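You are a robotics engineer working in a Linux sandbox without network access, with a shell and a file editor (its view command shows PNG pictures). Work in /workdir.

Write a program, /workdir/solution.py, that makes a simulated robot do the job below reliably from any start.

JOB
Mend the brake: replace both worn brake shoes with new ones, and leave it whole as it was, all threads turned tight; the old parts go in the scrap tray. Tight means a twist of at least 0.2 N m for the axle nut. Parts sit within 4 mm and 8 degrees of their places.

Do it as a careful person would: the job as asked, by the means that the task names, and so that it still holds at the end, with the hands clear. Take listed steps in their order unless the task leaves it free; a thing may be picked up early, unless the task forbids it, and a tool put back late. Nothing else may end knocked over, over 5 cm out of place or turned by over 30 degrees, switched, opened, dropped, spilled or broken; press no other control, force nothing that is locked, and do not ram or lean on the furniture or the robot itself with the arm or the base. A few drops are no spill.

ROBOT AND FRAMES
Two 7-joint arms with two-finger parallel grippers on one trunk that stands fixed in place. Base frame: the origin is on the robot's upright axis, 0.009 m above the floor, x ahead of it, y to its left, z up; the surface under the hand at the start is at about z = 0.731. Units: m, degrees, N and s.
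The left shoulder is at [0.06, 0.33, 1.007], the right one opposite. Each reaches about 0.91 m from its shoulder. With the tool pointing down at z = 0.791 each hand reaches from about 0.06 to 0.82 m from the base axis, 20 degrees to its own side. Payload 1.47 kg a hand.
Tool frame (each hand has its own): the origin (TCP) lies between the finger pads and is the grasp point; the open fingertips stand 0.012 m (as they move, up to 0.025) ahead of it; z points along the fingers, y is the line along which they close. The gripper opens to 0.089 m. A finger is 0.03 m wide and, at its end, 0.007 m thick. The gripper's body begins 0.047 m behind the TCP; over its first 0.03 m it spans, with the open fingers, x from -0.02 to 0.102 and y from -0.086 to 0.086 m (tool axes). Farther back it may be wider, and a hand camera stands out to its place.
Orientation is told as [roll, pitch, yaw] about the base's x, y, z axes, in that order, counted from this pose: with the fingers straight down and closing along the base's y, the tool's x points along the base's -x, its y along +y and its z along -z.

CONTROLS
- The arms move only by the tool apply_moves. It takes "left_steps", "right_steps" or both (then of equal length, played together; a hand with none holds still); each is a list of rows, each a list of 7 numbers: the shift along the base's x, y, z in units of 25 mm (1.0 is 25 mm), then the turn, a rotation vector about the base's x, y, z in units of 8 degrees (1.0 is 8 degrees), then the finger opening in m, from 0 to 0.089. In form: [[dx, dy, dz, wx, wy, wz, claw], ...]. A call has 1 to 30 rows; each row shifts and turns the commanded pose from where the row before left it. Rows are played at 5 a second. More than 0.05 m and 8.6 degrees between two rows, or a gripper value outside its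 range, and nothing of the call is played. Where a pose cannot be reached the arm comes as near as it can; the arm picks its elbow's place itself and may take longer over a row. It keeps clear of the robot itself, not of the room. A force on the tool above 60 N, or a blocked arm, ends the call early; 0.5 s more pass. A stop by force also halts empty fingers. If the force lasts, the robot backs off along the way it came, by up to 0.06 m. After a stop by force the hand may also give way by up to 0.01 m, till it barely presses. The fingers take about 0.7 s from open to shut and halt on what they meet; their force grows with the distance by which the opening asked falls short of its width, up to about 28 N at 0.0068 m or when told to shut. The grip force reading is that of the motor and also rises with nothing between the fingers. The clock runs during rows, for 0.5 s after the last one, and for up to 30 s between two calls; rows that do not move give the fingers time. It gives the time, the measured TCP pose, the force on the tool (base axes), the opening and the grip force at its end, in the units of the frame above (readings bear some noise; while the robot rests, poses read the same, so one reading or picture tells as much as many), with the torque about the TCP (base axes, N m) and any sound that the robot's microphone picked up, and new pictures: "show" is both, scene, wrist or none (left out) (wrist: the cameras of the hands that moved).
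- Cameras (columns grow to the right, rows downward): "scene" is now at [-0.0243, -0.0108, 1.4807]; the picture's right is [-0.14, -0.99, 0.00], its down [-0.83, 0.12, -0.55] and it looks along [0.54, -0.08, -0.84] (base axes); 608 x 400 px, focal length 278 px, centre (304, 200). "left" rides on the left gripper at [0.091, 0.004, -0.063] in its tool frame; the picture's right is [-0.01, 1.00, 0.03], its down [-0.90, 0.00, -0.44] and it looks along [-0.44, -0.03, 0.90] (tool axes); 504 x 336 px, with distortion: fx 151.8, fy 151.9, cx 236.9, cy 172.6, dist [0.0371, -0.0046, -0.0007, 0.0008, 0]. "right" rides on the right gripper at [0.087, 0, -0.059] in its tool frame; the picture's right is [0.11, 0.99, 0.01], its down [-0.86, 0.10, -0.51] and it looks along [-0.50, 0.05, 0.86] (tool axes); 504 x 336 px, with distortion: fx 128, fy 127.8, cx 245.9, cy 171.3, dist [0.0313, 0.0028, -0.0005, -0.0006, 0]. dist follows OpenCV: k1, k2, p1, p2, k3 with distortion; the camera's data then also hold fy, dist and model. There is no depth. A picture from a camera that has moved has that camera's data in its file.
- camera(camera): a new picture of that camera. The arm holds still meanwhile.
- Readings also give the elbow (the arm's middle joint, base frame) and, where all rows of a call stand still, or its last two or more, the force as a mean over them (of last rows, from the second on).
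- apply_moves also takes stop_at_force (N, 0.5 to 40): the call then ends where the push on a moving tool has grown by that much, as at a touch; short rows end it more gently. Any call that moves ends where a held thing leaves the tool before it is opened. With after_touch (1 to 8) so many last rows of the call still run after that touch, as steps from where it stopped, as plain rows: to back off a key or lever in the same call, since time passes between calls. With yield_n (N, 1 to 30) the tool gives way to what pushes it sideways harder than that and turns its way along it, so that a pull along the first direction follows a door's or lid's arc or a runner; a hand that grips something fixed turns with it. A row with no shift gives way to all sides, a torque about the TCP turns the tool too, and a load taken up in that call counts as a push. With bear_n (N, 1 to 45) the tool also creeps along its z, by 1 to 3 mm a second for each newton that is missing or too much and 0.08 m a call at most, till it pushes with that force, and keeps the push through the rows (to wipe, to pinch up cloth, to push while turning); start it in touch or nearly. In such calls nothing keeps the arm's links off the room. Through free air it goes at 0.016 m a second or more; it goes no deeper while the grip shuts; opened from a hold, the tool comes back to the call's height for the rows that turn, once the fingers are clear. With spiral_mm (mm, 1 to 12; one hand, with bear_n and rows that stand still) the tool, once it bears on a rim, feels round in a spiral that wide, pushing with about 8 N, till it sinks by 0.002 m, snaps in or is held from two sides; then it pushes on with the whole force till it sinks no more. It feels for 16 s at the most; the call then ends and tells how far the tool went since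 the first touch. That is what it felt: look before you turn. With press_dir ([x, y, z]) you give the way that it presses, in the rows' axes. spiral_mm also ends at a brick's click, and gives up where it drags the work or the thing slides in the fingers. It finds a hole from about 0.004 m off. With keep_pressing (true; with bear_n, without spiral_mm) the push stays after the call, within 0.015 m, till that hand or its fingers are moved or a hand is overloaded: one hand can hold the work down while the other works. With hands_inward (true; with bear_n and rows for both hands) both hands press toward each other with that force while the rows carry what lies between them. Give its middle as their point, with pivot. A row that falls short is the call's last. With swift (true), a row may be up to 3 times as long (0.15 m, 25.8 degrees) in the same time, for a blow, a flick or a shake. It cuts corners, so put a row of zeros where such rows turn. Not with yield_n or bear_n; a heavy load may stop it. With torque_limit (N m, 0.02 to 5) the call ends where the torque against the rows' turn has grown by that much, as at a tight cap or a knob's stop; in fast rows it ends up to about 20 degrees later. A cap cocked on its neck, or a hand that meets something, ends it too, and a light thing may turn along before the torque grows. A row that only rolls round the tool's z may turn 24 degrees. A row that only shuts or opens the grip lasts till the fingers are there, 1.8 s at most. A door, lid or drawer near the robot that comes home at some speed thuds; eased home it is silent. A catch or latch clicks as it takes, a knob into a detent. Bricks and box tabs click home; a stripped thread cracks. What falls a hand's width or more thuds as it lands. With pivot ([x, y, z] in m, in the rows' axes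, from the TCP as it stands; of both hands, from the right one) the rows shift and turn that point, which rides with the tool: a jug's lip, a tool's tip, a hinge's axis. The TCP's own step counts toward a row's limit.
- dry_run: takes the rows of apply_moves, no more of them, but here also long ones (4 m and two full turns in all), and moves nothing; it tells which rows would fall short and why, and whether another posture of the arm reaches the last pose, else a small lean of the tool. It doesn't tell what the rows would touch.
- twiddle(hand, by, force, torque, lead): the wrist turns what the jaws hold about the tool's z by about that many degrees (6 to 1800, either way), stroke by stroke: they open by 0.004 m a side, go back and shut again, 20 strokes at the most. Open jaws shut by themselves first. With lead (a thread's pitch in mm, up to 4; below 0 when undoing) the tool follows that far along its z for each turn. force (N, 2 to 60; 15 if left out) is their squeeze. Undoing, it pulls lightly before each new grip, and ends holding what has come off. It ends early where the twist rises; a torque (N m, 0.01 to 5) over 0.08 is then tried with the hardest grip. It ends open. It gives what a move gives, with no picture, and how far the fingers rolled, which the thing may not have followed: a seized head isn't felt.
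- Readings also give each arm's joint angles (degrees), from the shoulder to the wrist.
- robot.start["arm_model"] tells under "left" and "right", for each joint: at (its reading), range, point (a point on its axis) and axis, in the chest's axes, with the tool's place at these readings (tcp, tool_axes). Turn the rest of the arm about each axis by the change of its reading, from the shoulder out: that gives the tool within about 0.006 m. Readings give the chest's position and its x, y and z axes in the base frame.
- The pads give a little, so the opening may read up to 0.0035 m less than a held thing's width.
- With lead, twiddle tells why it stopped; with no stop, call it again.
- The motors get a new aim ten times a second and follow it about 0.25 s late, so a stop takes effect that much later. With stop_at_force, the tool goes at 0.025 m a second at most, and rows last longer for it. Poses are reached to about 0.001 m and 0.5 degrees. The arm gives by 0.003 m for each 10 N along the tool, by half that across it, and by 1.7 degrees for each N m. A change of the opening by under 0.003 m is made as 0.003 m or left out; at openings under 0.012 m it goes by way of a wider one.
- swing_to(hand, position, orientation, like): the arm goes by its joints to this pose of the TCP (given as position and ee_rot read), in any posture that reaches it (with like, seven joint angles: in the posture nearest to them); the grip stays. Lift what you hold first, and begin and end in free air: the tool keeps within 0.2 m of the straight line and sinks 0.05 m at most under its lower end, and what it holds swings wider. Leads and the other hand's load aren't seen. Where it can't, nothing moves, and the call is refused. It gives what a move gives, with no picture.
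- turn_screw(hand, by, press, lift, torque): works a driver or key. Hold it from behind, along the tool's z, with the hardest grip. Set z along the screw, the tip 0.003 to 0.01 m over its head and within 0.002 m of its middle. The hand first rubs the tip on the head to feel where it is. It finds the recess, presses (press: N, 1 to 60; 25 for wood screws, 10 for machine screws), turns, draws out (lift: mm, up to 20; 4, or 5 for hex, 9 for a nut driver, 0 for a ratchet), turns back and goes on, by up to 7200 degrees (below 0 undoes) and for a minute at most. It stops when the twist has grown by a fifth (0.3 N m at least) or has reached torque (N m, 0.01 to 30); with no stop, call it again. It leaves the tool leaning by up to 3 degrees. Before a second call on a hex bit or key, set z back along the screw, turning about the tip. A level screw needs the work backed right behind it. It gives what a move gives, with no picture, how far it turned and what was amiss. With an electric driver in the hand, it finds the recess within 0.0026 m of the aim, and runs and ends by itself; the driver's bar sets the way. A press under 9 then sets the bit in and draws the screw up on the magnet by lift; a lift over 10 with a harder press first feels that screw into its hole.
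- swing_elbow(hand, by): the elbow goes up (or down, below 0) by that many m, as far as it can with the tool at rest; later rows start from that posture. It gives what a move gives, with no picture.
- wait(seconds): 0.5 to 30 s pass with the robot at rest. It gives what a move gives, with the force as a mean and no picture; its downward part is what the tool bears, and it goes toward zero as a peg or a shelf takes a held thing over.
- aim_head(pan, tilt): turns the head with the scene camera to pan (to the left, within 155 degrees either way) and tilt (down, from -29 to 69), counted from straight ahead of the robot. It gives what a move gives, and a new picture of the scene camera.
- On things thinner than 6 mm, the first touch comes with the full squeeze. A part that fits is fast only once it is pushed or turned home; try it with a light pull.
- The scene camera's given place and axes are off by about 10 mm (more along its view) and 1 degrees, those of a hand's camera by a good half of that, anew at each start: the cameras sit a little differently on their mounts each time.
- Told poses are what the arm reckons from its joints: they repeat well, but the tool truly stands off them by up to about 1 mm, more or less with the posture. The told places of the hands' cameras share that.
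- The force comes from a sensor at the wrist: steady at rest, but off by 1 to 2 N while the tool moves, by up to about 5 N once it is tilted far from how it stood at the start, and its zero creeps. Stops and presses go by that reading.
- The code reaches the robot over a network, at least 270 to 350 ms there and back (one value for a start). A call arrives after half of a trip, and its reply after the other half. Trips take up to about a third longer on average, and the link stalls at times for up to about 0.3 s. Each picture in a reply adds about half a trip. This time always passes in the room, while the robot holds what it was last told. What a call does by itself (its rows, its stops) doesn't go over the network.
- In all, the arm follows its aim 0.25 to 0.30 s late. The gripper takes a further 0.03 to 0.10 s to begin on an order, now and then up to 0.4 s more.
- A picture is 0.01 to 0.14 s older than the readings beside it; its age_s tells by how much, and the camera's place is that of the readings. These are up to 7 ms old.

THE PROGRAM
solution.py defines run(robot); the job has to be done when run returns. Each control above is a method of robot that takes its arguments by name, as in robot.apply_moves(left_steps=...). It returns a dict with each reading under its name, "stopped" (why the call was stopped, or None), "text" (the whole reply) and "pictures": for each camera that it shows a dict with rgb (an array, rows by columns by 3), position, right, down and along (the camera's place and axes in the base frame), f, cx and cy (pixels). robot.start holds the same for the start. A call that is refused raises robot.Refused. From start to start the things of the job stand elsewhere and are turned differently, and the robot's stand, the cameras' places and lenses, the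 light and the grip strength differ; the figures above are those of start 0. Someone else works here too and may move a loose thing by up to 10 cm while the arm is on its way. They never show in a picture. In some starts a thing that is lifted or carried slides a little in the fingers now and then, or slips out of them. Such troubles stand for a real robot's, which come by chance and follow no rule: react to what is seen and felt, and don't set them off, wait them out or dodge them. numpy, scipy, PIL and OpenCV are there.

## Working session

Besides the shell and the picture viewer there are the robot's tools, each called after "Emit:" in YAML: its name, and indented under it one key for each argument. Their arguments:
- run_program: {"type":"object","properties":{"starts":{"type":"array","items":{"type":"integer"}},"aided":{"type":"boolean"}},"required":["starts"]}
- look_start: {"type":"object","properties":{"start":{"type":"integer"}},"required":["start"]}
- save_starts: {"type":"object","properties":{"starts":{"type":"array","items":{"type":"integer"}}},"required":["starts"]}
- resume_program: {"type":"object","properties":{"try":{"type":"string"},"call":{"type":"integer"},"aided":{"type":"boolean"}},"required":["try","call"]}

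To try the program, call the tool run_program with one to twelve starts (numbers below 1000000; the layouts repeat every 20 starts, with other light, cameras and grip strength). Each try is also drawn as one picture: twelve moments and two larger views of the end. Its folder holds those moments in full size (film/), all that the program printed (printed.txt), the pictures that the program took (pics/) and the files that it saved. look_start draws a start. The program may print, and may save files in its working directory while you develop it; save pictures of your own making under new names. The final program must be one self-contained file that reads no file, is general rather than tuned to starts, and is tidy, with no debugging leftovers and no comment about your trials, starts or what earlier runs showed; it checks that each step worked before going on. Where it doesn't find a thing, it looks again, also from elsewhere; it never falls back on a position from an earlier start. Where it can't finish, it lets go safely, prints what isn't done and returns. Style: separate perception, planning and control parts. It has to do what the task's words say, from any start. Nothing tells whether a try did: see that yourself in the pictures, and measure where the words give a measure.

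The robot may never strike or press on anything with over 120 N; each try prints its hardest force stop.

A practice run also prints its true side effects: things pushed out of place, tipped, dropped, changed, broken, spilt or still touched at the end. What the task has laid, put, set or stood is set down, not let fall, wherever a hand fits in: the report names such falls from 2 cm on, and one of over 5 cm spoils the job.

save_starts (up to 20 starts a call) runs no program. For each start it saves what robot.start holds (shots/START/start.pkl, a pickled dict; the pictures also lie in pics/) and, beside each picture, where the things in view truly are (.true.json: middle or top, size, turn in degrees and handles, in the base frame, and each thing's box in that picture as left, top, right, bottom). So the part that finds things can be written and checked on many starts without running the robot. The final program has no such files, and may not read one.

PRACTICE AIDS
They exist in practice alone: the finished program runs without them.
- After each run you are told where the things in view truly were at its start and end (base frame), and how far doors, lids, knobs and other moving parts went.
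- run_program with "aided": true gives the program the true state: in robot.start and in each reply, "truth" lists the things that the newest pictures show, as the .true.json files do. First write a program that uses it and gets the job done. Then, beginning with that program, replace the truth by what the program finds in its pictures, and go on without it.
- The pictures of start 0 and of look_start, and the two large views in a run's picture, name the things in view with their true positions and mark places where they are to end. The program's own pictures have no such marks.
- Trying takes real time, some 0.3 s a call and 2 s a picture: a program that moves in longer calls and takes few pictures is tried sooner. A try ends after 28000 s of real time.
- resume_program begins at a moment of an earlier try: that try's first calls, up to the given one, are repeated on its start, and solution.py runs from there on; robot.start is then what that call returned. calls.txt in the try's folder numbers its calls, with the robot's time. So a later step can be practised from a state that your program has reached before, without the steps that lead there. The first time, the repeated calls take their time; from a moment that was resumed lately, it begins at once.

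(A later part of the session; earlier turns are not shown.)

```bash
cd /workdir; cat dev/src/40_planning.py
```

```text
# ======================================================================================
# Planning: what each arm reaches, how to take a part, and where to put it
# ======================================================================================

def squeeze(margin, least, ample):
    """The cost of a margin: 0 if it is ample, growing to 1 at the least that will do, infinite below that."""
    return np.where(margin < least, np.inf, np.clip((ample - margin) / (ample - least), 0, 1) ** 2)


class Kinematics:
    """Reach and postures of one arm, from the model that the robot tells."""

    NEAREST = 0.2  # how near to the upright through its shoulder the hand may work

    def __init__(self, start, side):
        model = start["arm_model"][side]
        chest = shift(*start["chest position"])
        chest[:3, :3] = np.transpose(start["chest axes"])
        self.points = transform(chest, model["point"])
        self.axes = np.array(model["axis"]) @ chest[:3, :3].T
        self.readings = np.array(model["at"])
        self.tool = chest @ shift(*model["tcp"])
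        self.tool[:3, :3] = chest[:3, :3] @ np.transpose(model["tool_axes"])
        self.shoulder, elbow, wrist = self.points[[1, 3, 5]]
        self.length = norm(elbow - self.shoulder) + norm(wrist - elbow)
        self.wrist = transform(inv(self.tool), wrist)

    def outward(self, pose):
        """The bearing of a pose from the shoulder."""
        return bearing(pose[..., :3, 3] - self.shoulder)

    def radius(self, pose):
        return norm(pose[..., :2, 3] - self.shoulder[:2], axis=-1)

    def roll(self, pose):
        """How far the last joint stands from its middle in the upright posture."""
        return (bearing(pose[..., :3, 0]) - self.outward(pose) + 180) % 360 - 180

    def spare_reach(self, pose):
        x, y, z, _ = (inv(pose) @ np.r_[self.shoulder, 1]).T
        return self.length - np.hypot(np.hypot(x, y) - norm(self.wrist[:2]), z - self.wrist[2])

    def strain(self, pose):
        """0 for an easy pose, more near the limits of the arm, infinite beyond them."""
        return (squeeze(self.spare_reach(pose), 0.004, 0.04) + squeeze(180 - abs(self.roll(pose)), 12, 35)
                + squeeze(self.radius(pose), self.NEAREST, 0.34))

    def within_reach(self, pose, spare=0.02):
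        """The pose, shifted toward or away from the shoulder as far as it takes to have some reach to spare."""
        outward = transform(turn(z=self.outward(pose)), (1, 0, 0))
        while self.spare_reach(pose) < spare and self.radius(pose) > 0.3:
            pose = shift(*-0.004 * outward) @ pose
        return shift(*outward * max(0, self.NEAREST + 2 * spare - self.radius(pose))) @ pose

    def posture(self, pose):
        """Joint angles for a pose, with the elbow up in the plane of the arm."""
        sense = np.sign(self.axes[0, 2])
        joints = np.array([sense * self.outward(pose), 20, 0, 100, 0, 60, -sense * self.roll(pose)], float)
        for _ in range(60):
            moved, columns = np.eye(4), []
            for axis, point, angle in zip(self.axes, self.points, joints - self.readings):
                columns.append((moved[:3, :3] @ axis, transform(moved, point)))
                moved = moved @ shift(*point) @ turn(*axis * angle) @ shift(*-point)
            tool = moved @ self.tool
            slopes = np.array([np.r_[np.cross(axis, tool[:3, 3] - point), axis / 4, (i == 2) / 20]
                               for i, (axis, point) in enumerate(columns)])
            miss = np.r_[pose[:3, 3] - tool[:3, 3], np.radians(rotation_between(tool, pose)) / 4,
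                         -np.radians(joints[2]) / 20]
            step = np.degrees(np.linalg.solve(slopes @ slopes.T + 1e-4 * np.eye(7), slopes @ miss))
            joints += step * min(1, 15 / abs(step).max())
            if abs(step).max() < 0.01:
                break
        return joints

    def rest(self):
        """A pose out of the way of the other arm and of the head's view."""
        x, y, z = self.shoulder
        return shift(x + 0.24, y + np.sign(y) * 0.16, z + 0.09) @ turn(z=-np.sign(y) * 30) @ DOWN

    def wound(self, pose, joints):
        """The roll of a pose that the arm is in, counted on past half a turn if its wrist stands so."""
        roll = self.roll(pose)
        return roll - 360 * round((roll + np.sign(self.axes[0, 2]) * joints[6]) / 360)

    def route(self, start, joints, end, count, bulge=0.0):
        """So many poses from the arm's pose to another on an arc about the shoulder, which may bulge outward."""
        ends = [(self.outward(pose), self.radius(pose), pose[2, 3], roll, share)
                for pose, roll, share in ((start, self.wound(start, joints), 0), (end, self.roll(end), 1))]
        lean = rotation_between(leaning(start), leaning(end))
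        return np.array([shift(*self.shoulder[:2]) @ turn(z=outward) @ shift(radius + bulge * np.sin(np.pi * share), 0, z)
                         @ turn(z=roll) @ turn(*lean * share) @ leaning(start)
                         for outward, radius, z, roll, share in np.linspace(*ends, count)])


def leaning(pose):
    """The turn of a tool pose without its heading."""
    return turn(z=-bearing(pose[:3, 0])) @ shift(*-pose[:3, 3]) @ pose


def looking_down(arm, place):
    """The tool's pose that has its camera look down on a place, from high enough to see well round it."""
    eye = shift(z=np.clip(arm.camera.focal * 1.9 * MM, 0.3, 0.42)) @ place
    attitude = turn(z=arm.kinematics.outward(eye)) @ turn(y=-33) @ DOWN
    return arm.kinematics.within_reach(shift(*eye[:3, 3]) @ attitude @ shift(*-arm.camera.bracket[:3, 3]))


@dataclass
class Grip:
    tool: np.ndarray  # the tool's pose in the part's frame
    width: float
    opening: float
    cost: float = 0.0
    fitting: bool = True     # the part can be put on the brake in this grip
    cant: np.ndarray = None  # how the part is tilted when it is let go, if it cannot be laid flat in this grip

    @property
    def flat(self):
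        return self.cant is None

    @cached_property
    def hand(self):
        """Points on the underside of the open fingers, the camera and the wrist, in the part's frame."""
        half, tips = self.opening / 2 / MM, finger_reach(self.width) / MM
        profile = [(1, 0), (7, 0), (13, 10), (20, 24), (28, 30), (35, 38), (42, 46), (48, 52)]
        fingers = [(x * (15 if back < 20 else 18), side * (half + out), tips - back)
                   for out, back in profile for x in np.linspace(-1, 1, 5) for side in (-1, 1)]
        camera = [(x, y, -44) for x in range(35, 111, 15) for y in range(-40, 41, 16)]
        wrist = [(x, y, z) for x, y in arc(47)[::6] for z in (-90, -170)]
        return transform(self.tool, MM * np.array(fingers + camera + wrist))


def pinch(part, place, heading, width, play, lean=0, heel=1.5, **remarks):
    """A grip from above, with the fingertips at a place (mm) of the part's drawing.

    If the hand leans, the fingers' lowest corners stand a little (heel) behind that place.
    """
    width *= part.scale * MM
    corner = shift(-heel * MM) @ turn(y=-lean) @ shift(0.015) if lean else np.eye(4)
    tips = shift(*np.array(place) * part.scale * MM) @ turn(z=heading) @ corner
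    return Grip(tips @ shift(z=finger_reach(width)) @ DOWN, width, width + play * MM, **remarks)


def canted(part, rotation):
    """The motion that takes a part from lying flat to resting on its lowest point, tilted by a rotation vector."""
    cant = about(part.shape.middle, turn(*rotation))
    cant[2, 3] -= transform(cant, part.shape.points * part.scale * MM)[:, 2].min()
    return inv(part.lying) @ cant


def edgewise(part, centre, radius, angles, width):
    """Grips by the faces, for a part that stands on edge: the fingertips stop a radius (mm) short of a centre."""
    width, result = width * part.scale * MM, []
    for angle, roll in itertools.product(angles, (90, 270)):
        tips = shift(*np.array(centre) * part.scale * MM) @ turn(z=angle) @ shift(radius * part.scale * MM)
        tool = tips @ turn(y=90) @ turn(z=roll) @ shift(z=finger_reach(width)) @ DOWN
        result.append(Grip(tool, width, width + 0.016, 1.0, False, canted(part, tips[:3, 1] * -42)))
    return result


def overturning(part, place, heading, width, play):
    """A grip for a part that lies on the wrong face: the hand leans far back, then stands the part on edge."""
    grip = pinch(part, place, heading, width, play, lean=57, heel=-2, cost=4, fitting=False)
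    closing = grip.tool[:3, 1]
    half_turn = about((0, 0, WAIST * part.scale * MM), turn(*closing * 180))
    return replace(grip, tool=half_turn @ grip.tool, cant=canted(part, closing * 85))


def grips(part):
    """The ways to take a part."""
    def across(height, headings, width, play, cost=0, fitting=True):
        return [pinch(part, (0, 0, height), heading, width, play, lean, cost=cost + lean / 15, fitting=fitting and not lean)
                for heading in headings for lean in (0, 12, 24, 35)]

    if part.shape is NUT:
        return (across(2, range(30, 360, 60), 19, 20) + across(2, range(30, 360, 60), 19, 8, cost=1)
                + edgewise(part, (0, 0, 5.5), 1, range(0, 360, 30), 11))
    if part.shape is WASHER:
        return across(0.5, range(0, 360, 15), 31.8, 9) + edgewise(part, (0, 0, 2.5), 5, range(0, 360, 30), 5)
    if part.shape is DRUM:
        return across(36, range(0, 360, 30), 43.4, 20)
    if part.shape is SPRING:
        return (across(9.7, (90, 270), 58.8, 12) + across(9.7, (65, 115, 245, 295), 58.8, 12, cost=1.2, fitting=False)
                + edgewise(part, (0, 0, WAIST), 19, range(0, 181, 30), 8.5)
                + [overturning(part, (0, 0, 9.7), heading, 58.8, 12) for heading in (90, 270)])
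    return shoe_grips(part)


def shoe_grips(shoe):
    def rim(angle, reverse):
        place = transform(turn(z=shoe.side * angle), (shoe.side * 58, 0, 15.7))
        width, play = (7, 10) if shoe.shape in WORN_SHOES else (8.5, 14)
        return shoe, place, 90 + shoe.side * angle + reverse, width, play

    def faces(x, y, radius, angles, thickness):
        return edgewise(shoe, (shoe.side * x, y, WAIST), radius, 90 + shoe.side * (np.array(angles) - 90), thickness)

    return [*(pinch(*rim(angle, reverse), lean, heel=5, cost=(angle / 40) ** 2 + lean / 25,
                    fitting=abs(angle) <= 12 and not (reverse or lean))
              for angle in range(-48, 37, 12) for reverse in (0, 180) for lean in (0, 35)),
            *faces(0, 0, 48, range(-50, 41, 15), 24), *faces(0, 0, -47, range(130, 221, 15), 5.5),
            *faces(*PIN, -3, range(120, 221, 20), 12.3), *faces(13, -41, 0, range(180, 241, 20), 12.3),
            overturning(*rim(-55, 180)), overturning(*rim(45, 0))]


@dataclass
class Move:
    cost: float
    arm: "Arm" = None
    grip: Grip = None
    goal: np.ndarray = None
    stopover: bool = False  # the part is only set down here, to be taken anew


class Planner:
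    """Chooses the arm, the grip, the place and the way for each move of a part."""

    SWUNG_OUT = 17  # a shoe goes on and off its pin turned outward, so that an upright hand clears the axle
    BERTH = 0.015   # what is carried keeps this far from all else

    def __init__(self, scene, arms):
        self.scene, self.arms = scene, arms
        self._grips = {}

    def grips(self, part):
        if (part, part.shape) not in self._grips:
            self._grips[part, part.shape] = grips(part)
        return self._grips[part, part.shape]

    def nearest_arm(self, pose):
        return min(self.arms, key=lambda arm: abs(arm.kinematics.radius(pose) - 0.42) + arm.resting / 20)

    def strain(self, arm, tools):
        overhead = np.minimum(arm.kinematics.strain(at_height(tools, self.scene.cruise)), 2)
        return arm.kinematics.strain(tools) + overhead + squeeze(-tools[..., 2, 2], 0.5, 0.95)

    def _effort(self, arm, grip, poses, room):
        effort = self.strain(arm, poses @ grip.tool)
        reached = np.isfinite(effort)
        margin = room.beside(transform(poses[reached], grip.hand))
        crowding = np.where(margin < MM, 6 + 8 * squeeze(margin, -0.008, MM), squeeze(margin, MM, 0.02))
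        effort[reached] += crowding * np.where(self.scene.on_brake(poses[reached]), 0.5, 2)
        return effort

    def _best(self, part, goals, costs, room, allowed=lambda grip: True):
        """The cheapest move of a part to one of these goals; its cost is infinite if there is none."""
        options = [Move(0, arm, arm.hold) for arm in self.arms if arm.load is part] or [
            Move(grip.cost + self._effort(arm, grip, part.pose[None], room)[0], arm, grip)
            for arm in self.arms for grip in filter(allowed, self.grips(part))]
        best = Move(np.inf)
        for option in sorted(options, key=lambda option: option.cost):
            hopeful = option.cost + costs < best.cost
            if hopeful.any():
                ends = goals[hopeful] if option.grip.flat else goals[hopeful] @ option.grip.cant
                total = option.cost + costs[hopeful] + self._effort(option.arm, option.grip, ends, room)
                if total.min() < best.cost:
                    best = replace(option, cost=total.min(), goal=ends[total.argmin()], stopover=not option.grip.flat)
        return best

    @staticmethod
    def _spots(part, surface, extent, turns, room):
        """Free places for a part on a level surface, with their costs."""
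        lying = shift(*-part.shape.middle[:2] * part.scale) @ part.lying
        yaws = bearing((inv(surface) @ part.pose)[:3, 0]) + np.arange(turns) * 360 / turns
        places = np.array([surface @ shift(x, y) for x in np.arange(*extent[:2], 0.01)
                           for y in np.arange(*extent[2:], 0.01)])
        poses = np.concatenate([places @ turn(z=yaw) @ lying for yaw in yaws])
        margins = room.beside(transform(poses, part.footprint))
        costs = squeeze(margins, 0.006, 0.03) + squeeze(margins, 0.006, 0.07) / 2
        return poses[np.isfinite(costs)], costs[np.isfinite(costs)]

    def _bench_spots(self, part, room):
        turns = 12 if part.period == 360 or not part.flat else 1
        poses, costs = self._spots(part, self.scene.frame, (-0.32, 0.35, -0.25, 0.06), turns, room)
        middles = transform(poses, part.shape.middle[None] * part.scale)[:, 0]
        costs += 2 * squeeze(self.scene.bench.inside(middles), 0.035, part.radius + 0.05)
        costs += norm(middles - self.scene.frame[:3, 3], axis=1)
        for body in (*self.scene.new_shoes, *self.scene.blocked):
            if body is not part and not self.scene.on_brake(body.pose):
                costs += squeeze(norm(middles - body.middle, axis=1) - part.radius, 0.04, 0.1)
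        return poses[np.isfinite(costs)], costs[np.isfinite(costs)]

    def _toward(self, part, goals, costs, allowed):
        """A move to one of these goals or, if that is much easier, to a place from which there is one."""
        room = self.scene.room(part)
        move = self._best(part, goals, costs, room, allowed)
        if move.cost > costs.min(initial=np.inf) + 1.3:
            spots, spot_costs = self._bench_spots(part, room)
            onward = np.full(len(spots), np.inf)
            ends = [Move(grip.cost + (costs + self._effort(arm, grip, goals, room)).min(), arm, grip)
                    for arm in self.arms for grip in self.grips(part) if grip.fitting]
            for end in sorted(ends, key=lambda end: end.cost)[:6]:
                onward = np.minimum(onward, end.cost + self._effort(end.arm, end.grip, spots, room))
            stopover = replace(self._best(part, spots, spot_costs + onward + 0.8, room), stopover=True)
            move = min(move, stopover, key=lambda move: move.cost)
        return self._checked(part, move)

    @staticmethod
    def _checked(part, move):
        if not np.isfinite(move.cost):
            raise Trouble(f"no hand has the reach and the room to move the {part.name}")
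        return move

    def parking(self, part):
        """A move to a free place on the bench that leaves the best place for the drum free."""
        drum, reserved = self.scene.drum, []
        if part is not drum and self.scene.on_brake(drum.pose):
            reserved = [replace(drum, pose=self.parking(drum).goal)]
        room = self.scene.room(part, reserved)
        poses, costs = self._bench_spots(part, room)
        costs += part.flat * (1 - poses[:, :3, 0] @ part.pose[:3, 0])
        if any(arm.load is part for arm in self.arms):
            costs += 10 * norm(poses[:, :3, 3] - part.pose[:3, 3], axis=1)
        return self._checked(part, self._best(part, poses, costs, room))

    def scrapping(self, part):
        """A move of a worn shoe to the tray; from its seat it is only swung out at first."""
        if distance(part.pose, self.scene.seat(part)) < 0.006:
            move = self._best(part, self.landing(part)[None], np.zeros(1), self.scene.room(part), lambda grip: grip.flat)
            return self._checked(part, replace(move, stopover=True))
        floor = self.scene.tray.pose @ shift(z=TRAY_FLOOR * MM)
        poses, costs = self._spots(part, floor, (-0.06, 0.061, -0.04, 0.041), 24, self.scene.room(part))
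        lengthwise = abs(poses[:, :3, 1] @ floor[:3, 0])
        along = transform(inv(floor) @ poses, part.shape.middle[None])[:, 0, 0]
        costs += 2 * lengthwise + squeeze(abs(along), 0, 0.05) * 4
        return self._toward(part, poses, costs, lambda grip: grip.flat)

    def landing(self, part):
        """The pose in which a part is put on the brake."""
        return self.scene.seat(part, self.SWUNG_OUT)

    def fitting(self, part):
        yaws = [0] if part.shape is DRUM else range(0, 360, part.period)
        goals = np.array([self.landing(part) @ turn(z=yaw) for yaw in yaws])
        return self._toward(part, goals, np.zeros(len(goals)), lambda grip: grip.fitting)

    def way(self, arm, end):
        """Poses that take a hand and its load to over a pose, clear of all things and no higher than that takes."""
        room, load = self.scene.room(arm.load), arm.load
        points = transform(inv(arm.hold.tool), np.r_[arm.hold.hand, load.shape.points * load.scale * MM])
        roll = abs(arm.kinematics.roll(end) - arm.kinematics.wound(arm.aim, arm.joints))
        ways = []
        for bulge in (0, 0.04, -0.04, 0.08, -0.08):
            count = int((distance(arm.aim, end) + abs(bulge)) / 0.008 + roll / 8) + 2
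            poses = arm.kinematics.route(arm.aim, arm.joints, end, count, bulge)
            heights = poses[:, 2, 3] + self.BERTH - room.above(transform(poses, points), self.BERTH)
            poses = at_height(poses, maximum_filter(heights, 3))
            brink = self.scene.bench.inside(poses[:, :3, 3]) < 0.05
            costs = (heights - self.scene.frame[2, 3]) * 10 + np.minimum(arm.kinematics.strain(poses), 20) + 5 * brink
            ways.append((costs.sum(), poses))
        return min(ways, key=lambda way: way[0])[1]

    def sounding(self, arm):
        """A pose in which the fingertips, at the opening that is returned with it, touch a free place of the bench."""
        nut, room = self.scene.nut, self.scene.room(None)
        poses, costs = self._bench_spots(nut, room)
        trials = [pinch(nut, (0, 0, 0), heading, 19, 0) for heading in range(0, 360, 90)]
        totals = np.array([costs + self._effort(arm, grip, poses, room) for grip in trials])
        grip, spot = np.unravel_index(totals.argmin(), totals.shape)
        if not np.isfinite(totals.min()):
            raise Trouble(f"the {arm.side} hand reaches no free place of the bench")
        return poses[spot] @ trials[grip].tool, trials[grip].opening

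    def lookouts(self, part):
        """Points to look round for a part: where it was last, then all over the bench, the nearest first."""
        last = np.minimum(transform(inv(self.scene.frame), part.middle), (np.inf, 0.08, 0))
        grid = [(x, y, 0) for x in np.arange(-0.3, 0.4, 0.17) for y in (-0.13, 0.06)]
        return transform(self.scene.frame, [last, *sorted(grid, key=lambda point: norm(point - last))])

    def shutting(self, shoe):
        """The arm, and the tool's poses before and after, that push a swung-out shoe against the cam."""
        options = []
        for arm, heading, lean in itertools.product(self.arms, (90, 270), (0, 20, -20)):
            way = np.array([pose @ pinch(shoe, (shoe.side * radius, 0, 6), heading, 0, 0).tool
                            for pose, radius in ((self.landing(shoe), 84), (self.scene.seat(shoe), 64))])
            way = way @ about((0, 0, finger_reach(0)), turn(y=lean))
            cost = self.strain(arm, way).sum() + abs(lean) / 20 + (heading == 270) / 2 + arm.resting / 4
            options.append((cost, arm, way))
        cost, arm, way = min(options, key=lambda option: option[0])
        if not np.isfinite(cost):
            raise Trouble(f"no hand reaches round the {shoe.name}")
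        return arm, *way
```

```bash
cd /workdir; cat dev/src/30_scene.py
```

```text
# ======================================================================================
# Perception: the bench and the things on it
# ======================================================================================

BENCH_HEIGHT = 0.735  # a first guess; the hand cameras measure it
CRUISE = 0.17         # the TCP's height over the bench at which a hand passes over all that stands on it
SEARCH_REACH = 0.12   # how far round a point a hand that turns over it sees well


class Bench:
    """A map in the brake's frame: where the bench is, and how high unknown things may stand on it."""

    CELL = 0.0025
    CORNER, SIZE = np.array([-0.5, -0.35]), (440, 270)
    LEVELS = np.arange(0, 0.2, 0.005)

    def __init__(self, frame):
        self.frame = frame
        cells = np.stack(np.meshgrid(*map(np.arange, self.SIZE)), -1)
        self.ground = transform(frame, np.insert(self.CORNER + cells * self.CELL, 2, 0, 2))
        self.top = np.zeros(cells.shape[:2], bool)
        self.heights = np.zeros(cells.shape[:2], np.float32)

    def cells(self, points):
        """The columns and rows under these points, and the points' heights."""
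        local = transform(inv(self.frame), points)
        return (local[..., :2] - self.CORNER) / self.CELL, local[..., 2]

    def under(self, points):
        """The same as an index into the map."""
        cells, heights = self.cells(points)
        cells = np.clip(np.rint(cells).astype(int), 0, np.array(self.SIZE) - 1)
        return (cells[..., 1], cells[..., 0]), heights

    def inside(self, points):
        """How far these points lie from the bench's edges."""
        return cv2.distanceTransform(np.uint8(self.top), cv2.DIST_L2, 5)[self.under(points)[0]] * self.CELL

    def _read(self, view, metal, known):
        """Masks of the cells where a view shows wood grain, the wood's colour, a known thing, anything."""
        pixels = view.project(self.ground)
        seen, tints = view.sees(pixels), sample(view.tints, pixels)
        explained = seen & (sample(cv2.dilate(view.mask(known), np.ones((5, 5))), pixels) > 0)
        light = np.log(blurred(sample(view.image, pixels).mean(2), 0.8) + 8)
        across, along = (np.sqrt(blurred(slope ** 2, 1.6)) for slope in np.gradient(light))
        grain = seen & ~explained & (across > 2 * along) & (across < 0.06)
        grey = view.tints[view.mask(metal) > view.finger_mask]
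        if not grain.any() or not len(grey):
            return [np.zeros_like(seen)] * 4
        wood = np.median(tints[grain], 0)
        contrast = wood - np.median(grey, 0)
        depth = (tints - wood) @ contrast / (contrast @ contrast)
        stray = norm(tints - wood - depth[..., None] * contrast, axis=2)
        wooden = seen & ~explained & (depth > -0.35) & (depth < 0.9) & (stray < 0.025 + 0.1 * norm(contrast))
        grain = without_specks(grain & wooden, 5)
        _, patches = cv2.connectedComponents(without_specks(wooden, 3).astype(np.uint8))
        return grain, np.isin(patches, patches[grain]), explained, seen

    def survey(self, views, metal, known):
        grain, wooden, explained, seen = np.swapaxes([self._read(view, metal, known) for view in views], 0, 1)
        rows, columns = np.nonzero(grain.sum(0) > 1)
        if len(rows) < 2000:
            raise Setback("the bench top is not to be seen")
        self.top[:] = False
        self.top[int(np.percentile(rows, 0.5)) - 3:, int(np.percentile(columns, 0.5)) - 3:columns.max()] = True
        foreign = (seen & ~explained).any(0) | ~seen.any(0)
        foreign &= norm(self.ground - self.frame[:3, 3], axis=2) > 0.115
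        foreign &= ~np.any([body.fills(self.ground + 2 * MM * UP) for body in known], 0)
        filled = without_specks(self.top & foreign & ~wooden.any(0), 9)
        self.heights[:] = 0
        for level in self.LEVELS:
            for view, clear in zip(views, wooden):
                under, height = self.cells(view.pose[:3, 3])
                shrink = max(0.01, 1 - level / height)
                toward_eye = np.c_[shrink * np.eye(2), (1 - shrink) * under]
                filled &= cv2.warpAffine(clear.astype(np.uint8), toward_eye, self.SIZE) == 0
            self.heights[filled] = level + self.LEVELS[1]
        self._lean_leaflet()

    def _lean_leaflet(self):
        """The board at the back of the bench leans away, which its outline on the wood does not tell."""
        depth = cv2.distanceTransform(np.uint8(self.heights > 0), cv2.DIST_L2, 5) * self.CELL
        back = transform(inv(self.frame), self.ground)[..., 1] > 0.1
        self.heights[back] = np.minimum(self.heights, 0.03 + 3.2 * depth)[back]

    def tray_guesses(self, view):
        """The tray as a view from above may show it: each vividly orange patch that has its shape."""
        pixels = view.project(self.ground + UP * TRAY.prisms[0].top * MM)
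        seen = view.sees(pixels)
        orange = sample(view.tints[..., 0] - view.tints[..., 2], pixels) * seen
        for least in np.linspace(*np.percentile(orange[seen], (60, 97)), 7)[2:-1]:
            patches = without_specks(orange > least, 3).astype(np.uint8)
            for border in cv2.findContours(patches, cv2.RETR_EXTERNAL, cv2.CHAIN_APPROX_SIMPLE)[0]:
                middle, sides, angle = cv2.minAreaRect(border)
                scale = np.r_[np.sort(sides)[::-1] * self.CELL / MM / np.ptp(TRAY.prisms[0].outline, axis=0), 1]
                if abs(scale - 1).max() < 0.16 and cv2.contourArea(cv2.convexHull(border)) > 0.8 * np.prod(sides):
                    place = shift(*self.CORNER + np.array(middle) * self.CELL)
                    yield Body(TRAY, self.frame @ place @ turn(z=angle + 90 * (sides[0] < sides[1])), scale)


class Room:
    """The free space over the bench. Its methods take rows of points and answer for each row."""

    LEVELS = np.arange(1, 200) * MM

    def __init__(self, bench, bodies):
        self.bench, self.heights = bench, bench.heights.copy()
        for body in bodies:
            cells, heights = bench.under(transform(body.placing, body.shape.faces))
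            np.maximum.at(self.heights, cells, heights)

    @cached_property
    def _distances(self):
        """For each level, how far each cell is from what reaches higher, in quarters of a cell; below 0 inside it."""
        def depth(mask):
            return (cv2.distanceTransform(np.uint8(mask), cv2.DIST_L2, 5) - 0.5).clip(0, 31) * 4

        return np.array([np.int8(depth(self.heights <= level) - depth(self.heights > level)) for level in self.LEVELS])

    def beside(self, points):
        """How far points are, sideways, from anything that reaches higher than they are."""
        cells, heights = self.bench.under(points)
        levels = np.searchsorted(self.LEVELS[:-1], heights + MM)
        return np.where(heights > -0.008, self._distances[(levels, *cells)], -99).min(-1) / 4 * Bench.CELL

    def above(self, points, berth):
        """How far points are over all that lies under them or within a berth of that, small strays allowed for."""
        cells, heights = self.bench.under(points)
        round_about = cv2.getStructuringElement(cv2.MORPH_ELLIPSE, (2 * round(berth / Bench.CELL) + 1,) * 2)
        return (heights - cv2.dilate(np.maximum(self.heights, 0.01), round_about)[cells]).min(-1)


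@dataclass(eq=False)
class Part(Body):
    """A loose part of the brake."""
    name: str = ""
    level: float = 0.0  # the height of its foot in the brake (mm)
    entry: float = 0.0  # the height of its foot where it meets its pin, its holes or the axle (mm)
    period: int = 360   # it looks the same after this turn
    lying: np.ndarray = field(default_factory=lambda: np.eye(4))  # how it rests on a level surface

    @property
    def side(self):
        """Of a shoe: 1 for the right seat, -1 for the left."""
        return int(np.sign(round(self.shape.middle[0], 2)))

    @property
    def radius(self):
        return self.shape.radius * self.scale

    @property
    def small(self):
        return self.radius < 0.02

    @property
    def footprint(self):
        return thinned(np.r_[self.shape.points * MM, [self.shape.middle]] * (1, 1, 0), 0.008) * self.scale

    @property
    def turnover(self):
        """The motion that lays it on its other face."""
        return about((0, 0, self.shape.middle[2] * self.scale), turn(y=180))

    @property
    def twin(self):
        """The half turn after which a shoe or the spring looks nearly the same."""
        return about((0, 0, WAIST * self.scale * MM), turn(x=180) if self.side else turn(y=180))

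    @property
    def flat(self):
        return abs(self.pose[2, 2]) > 0.99

    def distinct(self, poses, count):
        """The first poses that differ clearly from those before them."""
        marks = self.shape.middle + self.shape.radius * np.array([UP, (self.period == 360, 0, 0), (0, 0, 0)])
        places, chosen = transform(np.array(poses), marks).reshape(len(poses), -1), []
        for index, place in enumerate(places):
            if len(chosen) < count and (norm(places[chosen] - place, axis=1) > 0.004 + 0.4 * self.radius).all():
                chosen.append(index)
        return [poses[index] for index in chosen]


# What a part whose faces need not be told apart is once it has been turned over.
OTHER_FACE = {NUT: NUT, WASHER: WASHER, **dict(zip(WORN_SHOES, WORN_SHOES[::-1]))}

SEEN = 0.3                               # the agreement from which a thing counts as found
CLEAR = 0.27                             # the clarity from which a thing in an unknown attitude does
STILL_THERE = 0.21                       # the agreement for a thing that is known to have lain there
LEVEL_SPREAD = (3, 3, 0.2, 0.1, 0.1, 5)  # how a thing that lies flat may be off


def spot_brake(view):
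    """The closed brake in a picture of the head camera, roughly."""
    eye, along = view.pose[:3, 3], view.pose[:3, 2]
    brake = Body(CLOSED_BRAKE, shift(*eye + along * (BENCH_HEIGHT - eye[2]) / along[2]) @ turn(z=-90), 0.965)
    poses = search(brake, spun(brake, brake.pose, range(-21, 22, 7)), [view], 0.38, 0.003)
    score, brake.pose = best_fit(brake, poses, [view], [], LEVEL_SPREAD)
    if score < 0.8 * SEEN:
        raise Setback("the brake is not to be seen")
    return brake


def adjust_together(camera, views, brake, spread):
    """Correct a hand camera's place, together with the place, the turn and the size of the closed brake."""
    pose, scale, correction = brake.pose, brake.scale, camera.correction

    def arrange(numbers):
        camera.correction = correction @ nudge(numbers[:6])
        brake.pose, brake.scale = pose @ nudge([*numbers[6:9], 0, 0, numbers[9]]), scale + numbers[10]

    adjust(lambda: outlines(brake, views) + finger_outlines(views), arrange, (3, 3, 4, 0.7, 0.7, 0.7, *spread),
           (14, 7, 3, 1.5, 1))


def calibrate(camera, views, brake, first):
    """Correct a hand camera's place by the closed brake; the first camera also measures the brake."""
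    align_with_fingers(camera, views)
    spread = (3, 3, 5, 2, 0.03) if first else (1, 1, 0.5, 0.2, 0.001)
    if first:
        poses = [search(brake, [shift(z=rise * MM) @ brake.pose], views[:3], 0.059, 0.002, 1)[0]
                 for rise in range(-16, 17, 8)]
        _, pose = best_fit(brake, poses, views, [], (4, 4, 6, 0.001, 0.001, 3), (4, 2))
        brake.pose = shift(*pose[:3, 3]) @ turn(z=bearing(pose[:3, 0]))
        adjust_together(camera, views, brake, spread)
        turned = [replace(brake, pose=shift(*brake.pose[:3, 3]) @ turn(z=yaw - 90)) for yaw in range(-42, 43, 3)]
        brake.pose = max(turned, key=lambda trial: agreement(outlines(trial, views))).pose
    adjust_together(camera, views, brake, spread)
    if agreement(outlines(brake, views)) < 0.8 * SEEN:
        raise Setback(f"the {camera.name} hand's camera does not show the brake clearly")


class Scene:
    """What is known of the brake, its parts, the tray and the bench."""

    def __init__(self, brake):
        self.frame, self.scale = brake.pose, brake.scale
        self.cruise = self.frame[2, 3] + CRUISE
        self.bench = Bench(self.frame)
        self.stand = Body(STAND, self.frame, self.scale)
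        self.tray = None
        self.nut = self._seated(NUT, "axle nut", NUT_LEVEL, AXLE_TOP, period=60)
        self.washer = self._seated(WASHER, "washer", WASHER_LEVEL, AXLE_TOP, period=30)
        self.drum = self._seated(DRUM, "drum", DRUM_LEVEL, AXLE_TOP, period=90)
        self.spring = self._seated(SPRING, "return spring", SPRING_LEVEL, SPRING_LEVEL + 7.5,
                                   lying=shift(z=-4.4 * MM * self.scale) @ turn(x=-6.5))
        self.worn_shoes = self.shoes(WORN_SHOES, "worn")
        self.new_shoes = []
        self.blocked = []  # places where something unseen kept a part from being set down

    def _seated(self, shape, name, level, entry, **traits):
        part = Part(shape, None, self.scale, name, level, entry, **traits)
        return replace(part, pose=self.seat(part))

    def shoes(self, shapes, age):
        return [self._seated(shape, f"{age} {name} shoe", SHOE_LEVEL, SHOE_LEVEL + 20)
                for shape, name in zip(shapes, ("right", "left"))]

    @property
    def parts(self):
        return [self.nut, self.washer, self.drum, self.spring, *self.worn_shoes, *self.new_shoes]

    @property
    def bodies(self):
        return [body for body in (self.stand, self.tray, *self.parts) if body]

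    def seat(self, part, swung=0):
        """A part's place in the brake; for a shoe also swung out about its pin by an angle."""
        pin = np.array([part.side * PIN[0], PIN[1], 0]) * self.scale * MM
        return self.stand.pose @ shift(z=part.level * MM * self.scale) @ about(pin, turn(z=part.side * swung))

    def on_brake(self, poses):
        place = (inv(self.frame) @ poses)[..., :3, 3]
        return (norm(place[..., :2], axis=-1) < 0.03) & (place[..., 2] > 0.02)

    def on_axle(self, part):
        return norm((part.middle - self.frame[:3, 3])[:2]) < 0.005

    def in_tray(self, part):
        place = transform(inv(self.tray.placing), part.points)
        return (abs(place[:, :2]) < TRAY.high[:2]).all() and place[:, 2].min() < TRAY_FLOOR + 4

    def others(self, part):
        return [body for body in self.bodies if body is not part]

    def room(self, moving, reserved=()):
        return Room(self.bench, [*self.others(moving), *reserved])

    def find_nut(self, views):
        """How the nut sits on the axle."""
        poses = [self.seat(self.nut) @ shift(z=0.002) @ turn(z=yaw) for yaw in range(0, 60, 10)]
        score, self.nut.pose = best_fit(self.nut, poses, views, self.bodies, (0.2, 0.2, 2, 0.1, 0.1, 8))
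        if score < STILL_THERE:
            raise Setback("the axle nut is not to be seen")

    def find_tray(self, views):
        def measure(tray):
            pose, scale, doubt = (tray.pose, self.tray.scale, 0.001) if self.tray else (tray.pose, tray.scale, 0.03)

            def arrange(numbers):
                tray.pose, tray.scale = pose @ nudge([*numbers[:2], 0, 0, 0, numbers[2]]), scale + numbers[3:]

            adjust(lambda: outlines(tray, views, self.others(self.tray)), arrange, (3, 3, 1, *[doubt] * 3))
            return agreement(outlines(tray, views, self.others(self.tray)))

        guesses = [tray for view in views for tray in self.bench.tray_guesses(view)]
        if not guesses:
            raise Setback("the scrap tray is not to be seen")
        self.tray = max(guesses, key=measure)

    def candidates(self, part, views, centre, reach, count):
        """The likeliest poses of a part that lies on the bench about a point, with their agreements."""
        pose = shift(*centre[:2], self.frame[2, 3]) @ shift(*-part.shape.middle[:2]) @ part.lying
        cell = np.clip(part.shape.radius / 15, 0.0012, 0.0025)
        poses = search(part, spun(part, pose, np.arange(0, part.period, 7.5)), views, reach, cell, count)
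        return [best_fit(part, [pose], views, self.bodies, LEVEL_SPREAD) for pose in poses]

    def find_new_shoes(self, views):
        """The likeliest pair of a right and a left shoe on the bench."""
        shoes, self.new_shoes = self.shoes(NEW_SHOES, "new"), []
        found = [[(score, replace(shoe, pose=pose))
                  for score, pose in self.candidates(shoe, views, transform(self.frame, (0.15, 0, 0)), 0.3, 5)]
                 for shoe in shoes]
        pairs = [(one + other, [right, left]) for (one, right), (other, left) in itertools.product(*found)
                 if min(one, other) > SEEN and norm(right.middle - left.middle) > 0.035]
        if not pairs:
            raise Setback("the new shoes are not to be seen")
        _, self.new_shoes = max(pairs, key=lambda pair: pair[0])

    def confirm(self, part, view):
        """Correct a part's pose by a close view. Tells whether it is where it was thought to be."""
        spread = (2, 2, 0.2, 0.1, 0.1, 4) if part.flat else (1, 1, 1, 1, 1, 1)
        score, pose = round_fit(part, [part.pose], [view], self.bodies, spread, (4, 2, 1))
        found = score > STILL_THERE and norm(replace(part, pose=pose).middle - part.middle) < 0.006
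        if found:
            part.pose = pose
        return found

    def missing(self, view, but=None):
        """The loose things beside the brake that a view should show and does not."""
        return [body for body in (self.tray, *self.parts)
                if body is not but and not self.on_brake(body.pose) and norm(body.middle[:2] - view.pose[:2, 3]) < 0.3
                and len(Outline(view, body, self.bodies).points) > len(body.shape.rims) / 4
                and best_fit(body, [body.pose], [view], self.bodies, LEVEL_SPREAD)[0] < 0.8 * STILL_THERE]

    def follow(self, part, view):
        """Correct the pose of a part in the fingers, where it may have slid or tipped."""
        score, pose = round_fit(part, [part.pose], [view], self.bodies, (1.5, 1.5, 1, 2, 2, 2), (4, 2, 1))
        tips = view.tool @ shift(z=finger_reach(view.opening))
        slid = [tips @ shift(z=slide) @ turn(*tipping) @ inv(tips) @ part.pose
                for slide in (0.002, 0.006) for tipping in [(0, 0), *arc(9)[::15]]]
        other_score, other_pose = best_fit(part, slid, [view], self.bodies, (1.5, 1.5, 1.5, 3, 3, 2), (3, 1.5))
        if max(score, other_score) > STILL_THERE:
            part.pose = other_pose if other_score > 1.25 * score else pose

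    def clinging(self, part, view, grip):
        """The finger (1 or -1) on which a part that was let go has come away with the hand; 0 if it has stayed."""
        def score(pose):
            return best_fit(part, [pose], [view], self.bodies, (1.5, 1.5, 1, 2, 2, 2), (3, 1.5))[0]

        scores = {side: score(view.tool @ shift(y=side * (view.opening - grip.width) / 2) @ inv(grip.tool))
                  for side in (1, -1)}
        scores[0] = 1.2 * max(SEEN, score(part.pose))
        return max(scores, key=scores.get)

    def _guesses(self, part, views, centre):
        """Poses that a part which may lie in any attitude about a point could have."""
        reach = SEARCH_REACH + part.radius
        low, high = (np.r_[centre[:2] + way * reach, self.frame[2, 3] + z] for way, z in ((-1, -0.004), (1, 0.135)))
        edges = EdgeField(views, self.others(part), low, high, 0.0025 if part.small else 0.003)
        spacing = 18 if part.small else 12
        poses = [part.pose, *(self.seat(part, swung) for swung in (range(0, 33, 8) if part.side else [0]))]
        for leans in ([(0, 0), (180, 0)], directions(spacing, spacing, 180 - spacing)):
            tilts = [turn(y=lean) @ turn(z=heading) @ part.lying for lean, heading in leans if heading < part.period]
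            poses += part.distinct(edges.search(part, tilts, range(0, 360, spacing * 2 // 3)), 10)
        return poses

    def locate(self, part, views, centre):
        """Look for a part that may lie in any attitude about a point. Tells whether it was found."""
        others = self.others(part)

        def best(poses, spread=(3, 3, 3, 6, 6, 6)):
            trials = [replace(part, pose=best_fit(part, [pose], views, others, spread, (3, 1.5))[1]) for pose in poses]
            merits = [clarity(outlines(trial, views, others)) * self._likelihood(trial, others) for trial in trials]
            return max(merits), trials[np.argmax(merits)]

        _, found = best(self._guesses(part, views, centre))
        merit, found = best([pose @ turn(z=angle) for angle in range(-21, 22, 7)
                             for pose in (found.pose, found.pose @ part.twin)])
        flat_merit, flat = best(self._laid_flat(found, others), LEVEL_SPREAD)
        if max(merit, flat_merit) < CLEAR * (1.2 if part.small else 1):
            return False
        part.pose = flat.pose if flat_merit > 0.85 * merit else found.pose
        if part.pose[2, 2] < 0 and part.shape in OTHER_FACE:
            part.pose, part.shape = part.pose @ part.turnover, OTHER_FACE[part.shape]
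        return True

    def _likelihood(self, part, others):
        """1 if a part can lie like this; less if it floats or reaches into other things."""
        points, depth = part.points + MM * UP, 0.003
        cells, heights = self.bench.under(points)
        unknown = cv2.erode(self.bench.heights, np.ones((7, 7)))[cells]
        buried = np.any([heights < unknown - depth, ~self.bench.top[cells], *(body.fills(points) for body in others)], 0)
        under = points[:, None] + np.array([(x, y, z) for x, y in [(0, 0), *arc(4)[::15]] for z in (-2, -4, -6)]) * MM
        borne = (heights < self.bench.heights[cells] + 2 * depth).any() or any(b.fills(under).any() for b in others)
        rests = np.interp(heights.min(), (-2 * depth, -depth / 2), (0.5, 1)) if borne else 0.5
        return np.interp(buried.mean(), (0.15, 0.5), (1, 0.3)) * rests

    def _laid_flat(self, part, others):
        """Poses of a part at its place, but flat on the nearest level surface."""
        face = part.turnover if part.pose[2, 2] < 0 else np.eye(4)
        lying = np.eye(4) if self.on_brake(part.pose) or part.pose[2, 2] < 0 else part.lying
        flat = replace(part, pose=turn(z=bearing((part.pose @ face)[:3, 0])) @ lying @ face)
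        x, y, z = part.middle - flat.middle
        levels = [self.frame[2, 3], self.seat(part)[2, 3]] + [
            transform(body.placing, (0, 0, prism.top))[2] for body in others for prism in body.shape.prisms
            if norm((body.middle - part.middle)[:2]) < body.shape.radius]
        return spun(part, shift(x, y, min(levels, key=lambda level: abs(level - z))) @ flat.pose, (0, -20, 20))

    def sight_stand(self, view):
        """Take the stand's place as this arm in this posture sees it."""
        self.stand.pose = self.frame
        refine(self.stand, [view], self.bodies, (0.7, 0.7, 0.1, 0.01, 0.01, 0.2), (2, 1))
```

```bash
cd /workdir; for d in runs/031_start* runs/036_start*; do echo "$d $(grep -o 'scale [0-9.]*' $d/trace.txt) $(grep 'insert axle nut short' $d/trace.txt | sed 's/.*short//; s/(.*//' | tr '\n' ' ')"; done; sed -n '/== axle nut/,$p' runs/036_start68/trace.txt | tail -40 | cut -c1-260
```

```text
runs/031_start21 scale 1.001  11.3  
runs/031_start28 scale 1.006  11.5  
runs/031_start37 scale 0.937  10.5  
runs/031_start38 scale 1.002  12.7  
runs/031_start39 scale 0.948  10.4  
runs/031_start40 scale 0.994 
runs/031_start42 scale 0.979  13.4  
runs/031_start46 scale 0.969  13.6  
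runs/031_start47 scale 0.984  9.9  
runs/031_start51 scale 0.995 
runs/031_start52 scale 0.959  11.9  
runs/031_start53 scale 0.937  10.5  
runs/036_start60 scale 0.996 
runs/036_start61 scale 1.002  11.0  
runs/036_start62 scale 0.979  12.8  
runs/036_start63 scale 0.975  11.3  
runs/036_start64 scale 0.997  14.2  
runs/036_start65 scale 0.937  14.0   11.5  
runs/036_start66 scale 0.969  9.1  
runs/036_start67 scale 0.985  9.4  
runs/036_start68 scale 1.005  13.0  
runs/036_start69 scale 0.957  9.4  
runs/036_start70 scale 0.985  11.5  
runs/036_start71 scale 0.994  12.2  
[347 945s] confirm drum True ag [0.52, 0.52] moved [-0.4 -0.8  0.2] [ 0.1  0.1 -0.1] err [-0.  -0.4  0.3] yaw -76/-76.0 tilt 0/0 (0.5s)
[349 951s] confirm drum True ag [0.46, 0.46] moved [0.3 0.5 0.3] [-0.   0.1 -0. ] err [0.3 0.2 0.6] yaw -76/-76.0 tilt 0/0 (0.5s)
[357 973s] follow drum None ag [0.42, 0.42] moved [-0.4  1.  -0. ] [-0.4  0.2 -0.2] err [-0.1  0.2  1.3] yaw -75/-75.0 tilt 1/0 (1.6s)
[357 973s] sight_stand [0.4 0.9 0. ] (0.1s)
[361 991s] feel insert drum short -4.0 (0.0s)
[364 995s] confirm drum True ag [0.47, 0.5] moved [0.3 0.5 0.9] [-0.1 -0.   0.3] err [-0.1  0.4  0.5] yaw -75/-75.0 tilt 0/0 (0.8s)
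[364 995s] fitting == washer left cost 0.0  [654.6  72.9 866.9] (0.5s)
[368 1001s] missing  [('axle n', 0.64)] (0.1s)
[368 1001s] confirm washer True ag [0.67, 0.67] moved [-0.5 -0.2 -0. ] [0. 0. 0.] err [-1.1  1.2 -0.4] yaw -75/-75.0 tilt 0/0 (0.1s)
[370 1007s] confirm washer True ag [0.34, 0.34] moved [0.5 0.  0. ] [ 0.  -0.  -0.1] err [-0.6  1.2 -0.4] yaw -75/-75.0 tilt 0/0 (0.2s)
[379 1030s] follow washer None ag [0.47, 0.47] moved [-0.1 -0.1 -0.6] [0.6 0.6 0. ] err [-1.   0.1  1.1] yaw -45/-45.0 tilt 1/0 (0.4s)
[379 1030s] sight_stand [-0.7  1.3  0. ] (0.1s)
[381 1037s] feel insert washer short -4.0 (0.0s)
[384 1040s] confirm washer True ag [0.35, 0.35] moved [ 0.5 -0.  -0. ] [0.  0.  0.1] err [-0.9  0.3 -0.5] yaw -45/-45.0 tilt 0/0 (0.2s)
[384 1040s] fitting == axle nut left cost 0.0  [653.6  73.4 873.8] (0.4s)
[388 1046s] missing  [('worn l', 0.44)] (0.1s)
[388 1046s] confirm axle nut True ag [0.53, 0.55] moved [ 0.4 -0.6 -0. ] [-0.  -0.  -0.1] err [-1.2 -0.3 -0.3] yaw -51/68.0 tilt 0/0 (0.1s)
[390 1052s] confirm axle nut True ag [0.62, 0.63] moved [-0.5  0.3  0.1] [0. 0. 0.] err [-1.7 -0.  -0.3] yaw -51/68.0 tilt 0/0 (0.1s)
[398 1072s] follow axle nut None ag [0.54, 0.54] moved [0.3 0.3 0.2] [-0.6  1.  -0.3] err [-1.5 -1.   0.4] yaw -16/104.0 tilt 1/0 (0.6s)
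[398 1072s] sight_stand [-0.6 -0.   0. ] (0.1s)
[400 1077s]    apply_moves l STOP touch [652.7  72.5 888.5] [-2.1, -0.5, 0.5] 0.0189 
[401 1078s]    apply_moves l STOP touch [652.4  72.2 887.5] [-1.4, 0.0, 0.5] 0.0189 
[401 1078s] feel insert axle nut short 13.0 (0.0s)
[402 1098s]    twiddle l STOP the grip shut on nothing [653.6  73.5 886.1] [-1.0, 0.4, 0.8] 0.0092 ([-1.0, 0.6, 164.6], [0.05, -0.2, 0.06])
[402 1098s]    SOUND heard: thud, thud
[404 1117s]    twiddle l STOP the twist at the wrist rose to the torque asked for [654.1  73.9 883.4] [-1.4, -0.2, 0.7] 0.0173 ([-0.5, 0.0, 155.9], [0.05, -0.24, 0.01])
[404 1117s] SETBACK the axle nut does not run down its thread till it is tight
[404 1117s] PRINT Trying again: the axle nut does not run down its thread till it is tight.
[417 1136s] locate axle nut False ag [0.46, 0.48] moved [0. 0. 0.] [0. 0. 0.] err [ 59.1 576.6 856.4] yaw -15/15.0 tilt 0/0 (8.0s)
[427 1163s] locate axle nut False ag [0.34, 0.5] moved [0. 0. 0.] [0. 0. 0.] err [ 59.1 576.6 856.4] yaw -15/15.0 tilt 0/0 (11.1s)
[437 1192s] locate axle nut False ag [0.27, 0.28] moved [0. 0. 0.] [0. 0. 0.] err [ 59.1 576.6 856.4] yaw -15/15.0 tilt 0/0 (9.8s)
[447 1221s] locate axle nut False ag [0.27, 0.28] moved [0. 0. 0.] [0. 0. 0.] err [ 59.1 576.6 856.4] yaw -15/15.0 tilt 0/0 (11.3s)
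[458 1251s] locate axle nut False ag [0.32, 0.44] moved [0. 0. 0.] [0. 0. 0.] err [ 59.1 576.6 856.4] yaw -15/15.0 tilt 0/0 (12.3s)
[473 1291s] locate axle nut False ag [0.3, 0.3] moved [0. 0. 0.] [0. 0. 0.] err [ 59.1 576.6 856.4] yaw -15/15.0 tilt 0/0 (9.5s)
[483 1319s] locate axle nut False ag [0.25, 0.47] moved [0. 0. 0.] [0. 0. 0.] err [ 59.1 576.6 856.4] yaw -15/15.0 tilt 0/0 (8.3s)
[496 1350s] locate axle nut False ag [0.32, 0.32] moved [0. 0. 0.] [0. 0. 0.] err [ 59.1 576.6 856.4] yaw -15/15.0 tilt 0/0 (9.4s)
[507 1378s] locate axle nut False ag [0.27, 0.29] moved [0. 0. 0.] [0. 0. 0.] err [ 59.1 576.6 856.4] yaw -15/15.0 tilt 0/0 (10.4s)
[520 1414s] locate axle nut False ag [0.35, 0.36] moved [0. 0. 0.] [0. 0. 0.] err [ 59.1 576.6 856.4] yaw -15/15.0 tilt 0/0 (8.4s)
[530 1441s] locate axle nut False ag [0.32, 0.32] moved [0. 0. 0.] [0. 0. 0.] err [ 59.1 576.6 856.4] yaw -15/15.0 tilt 0/0 (6.4s)
[530 1441s] PRINT Stopped: the axle nut is nowhere to be seen. Not done: fit and tighten the nut; see that both worn shoes lie in the tray.
```

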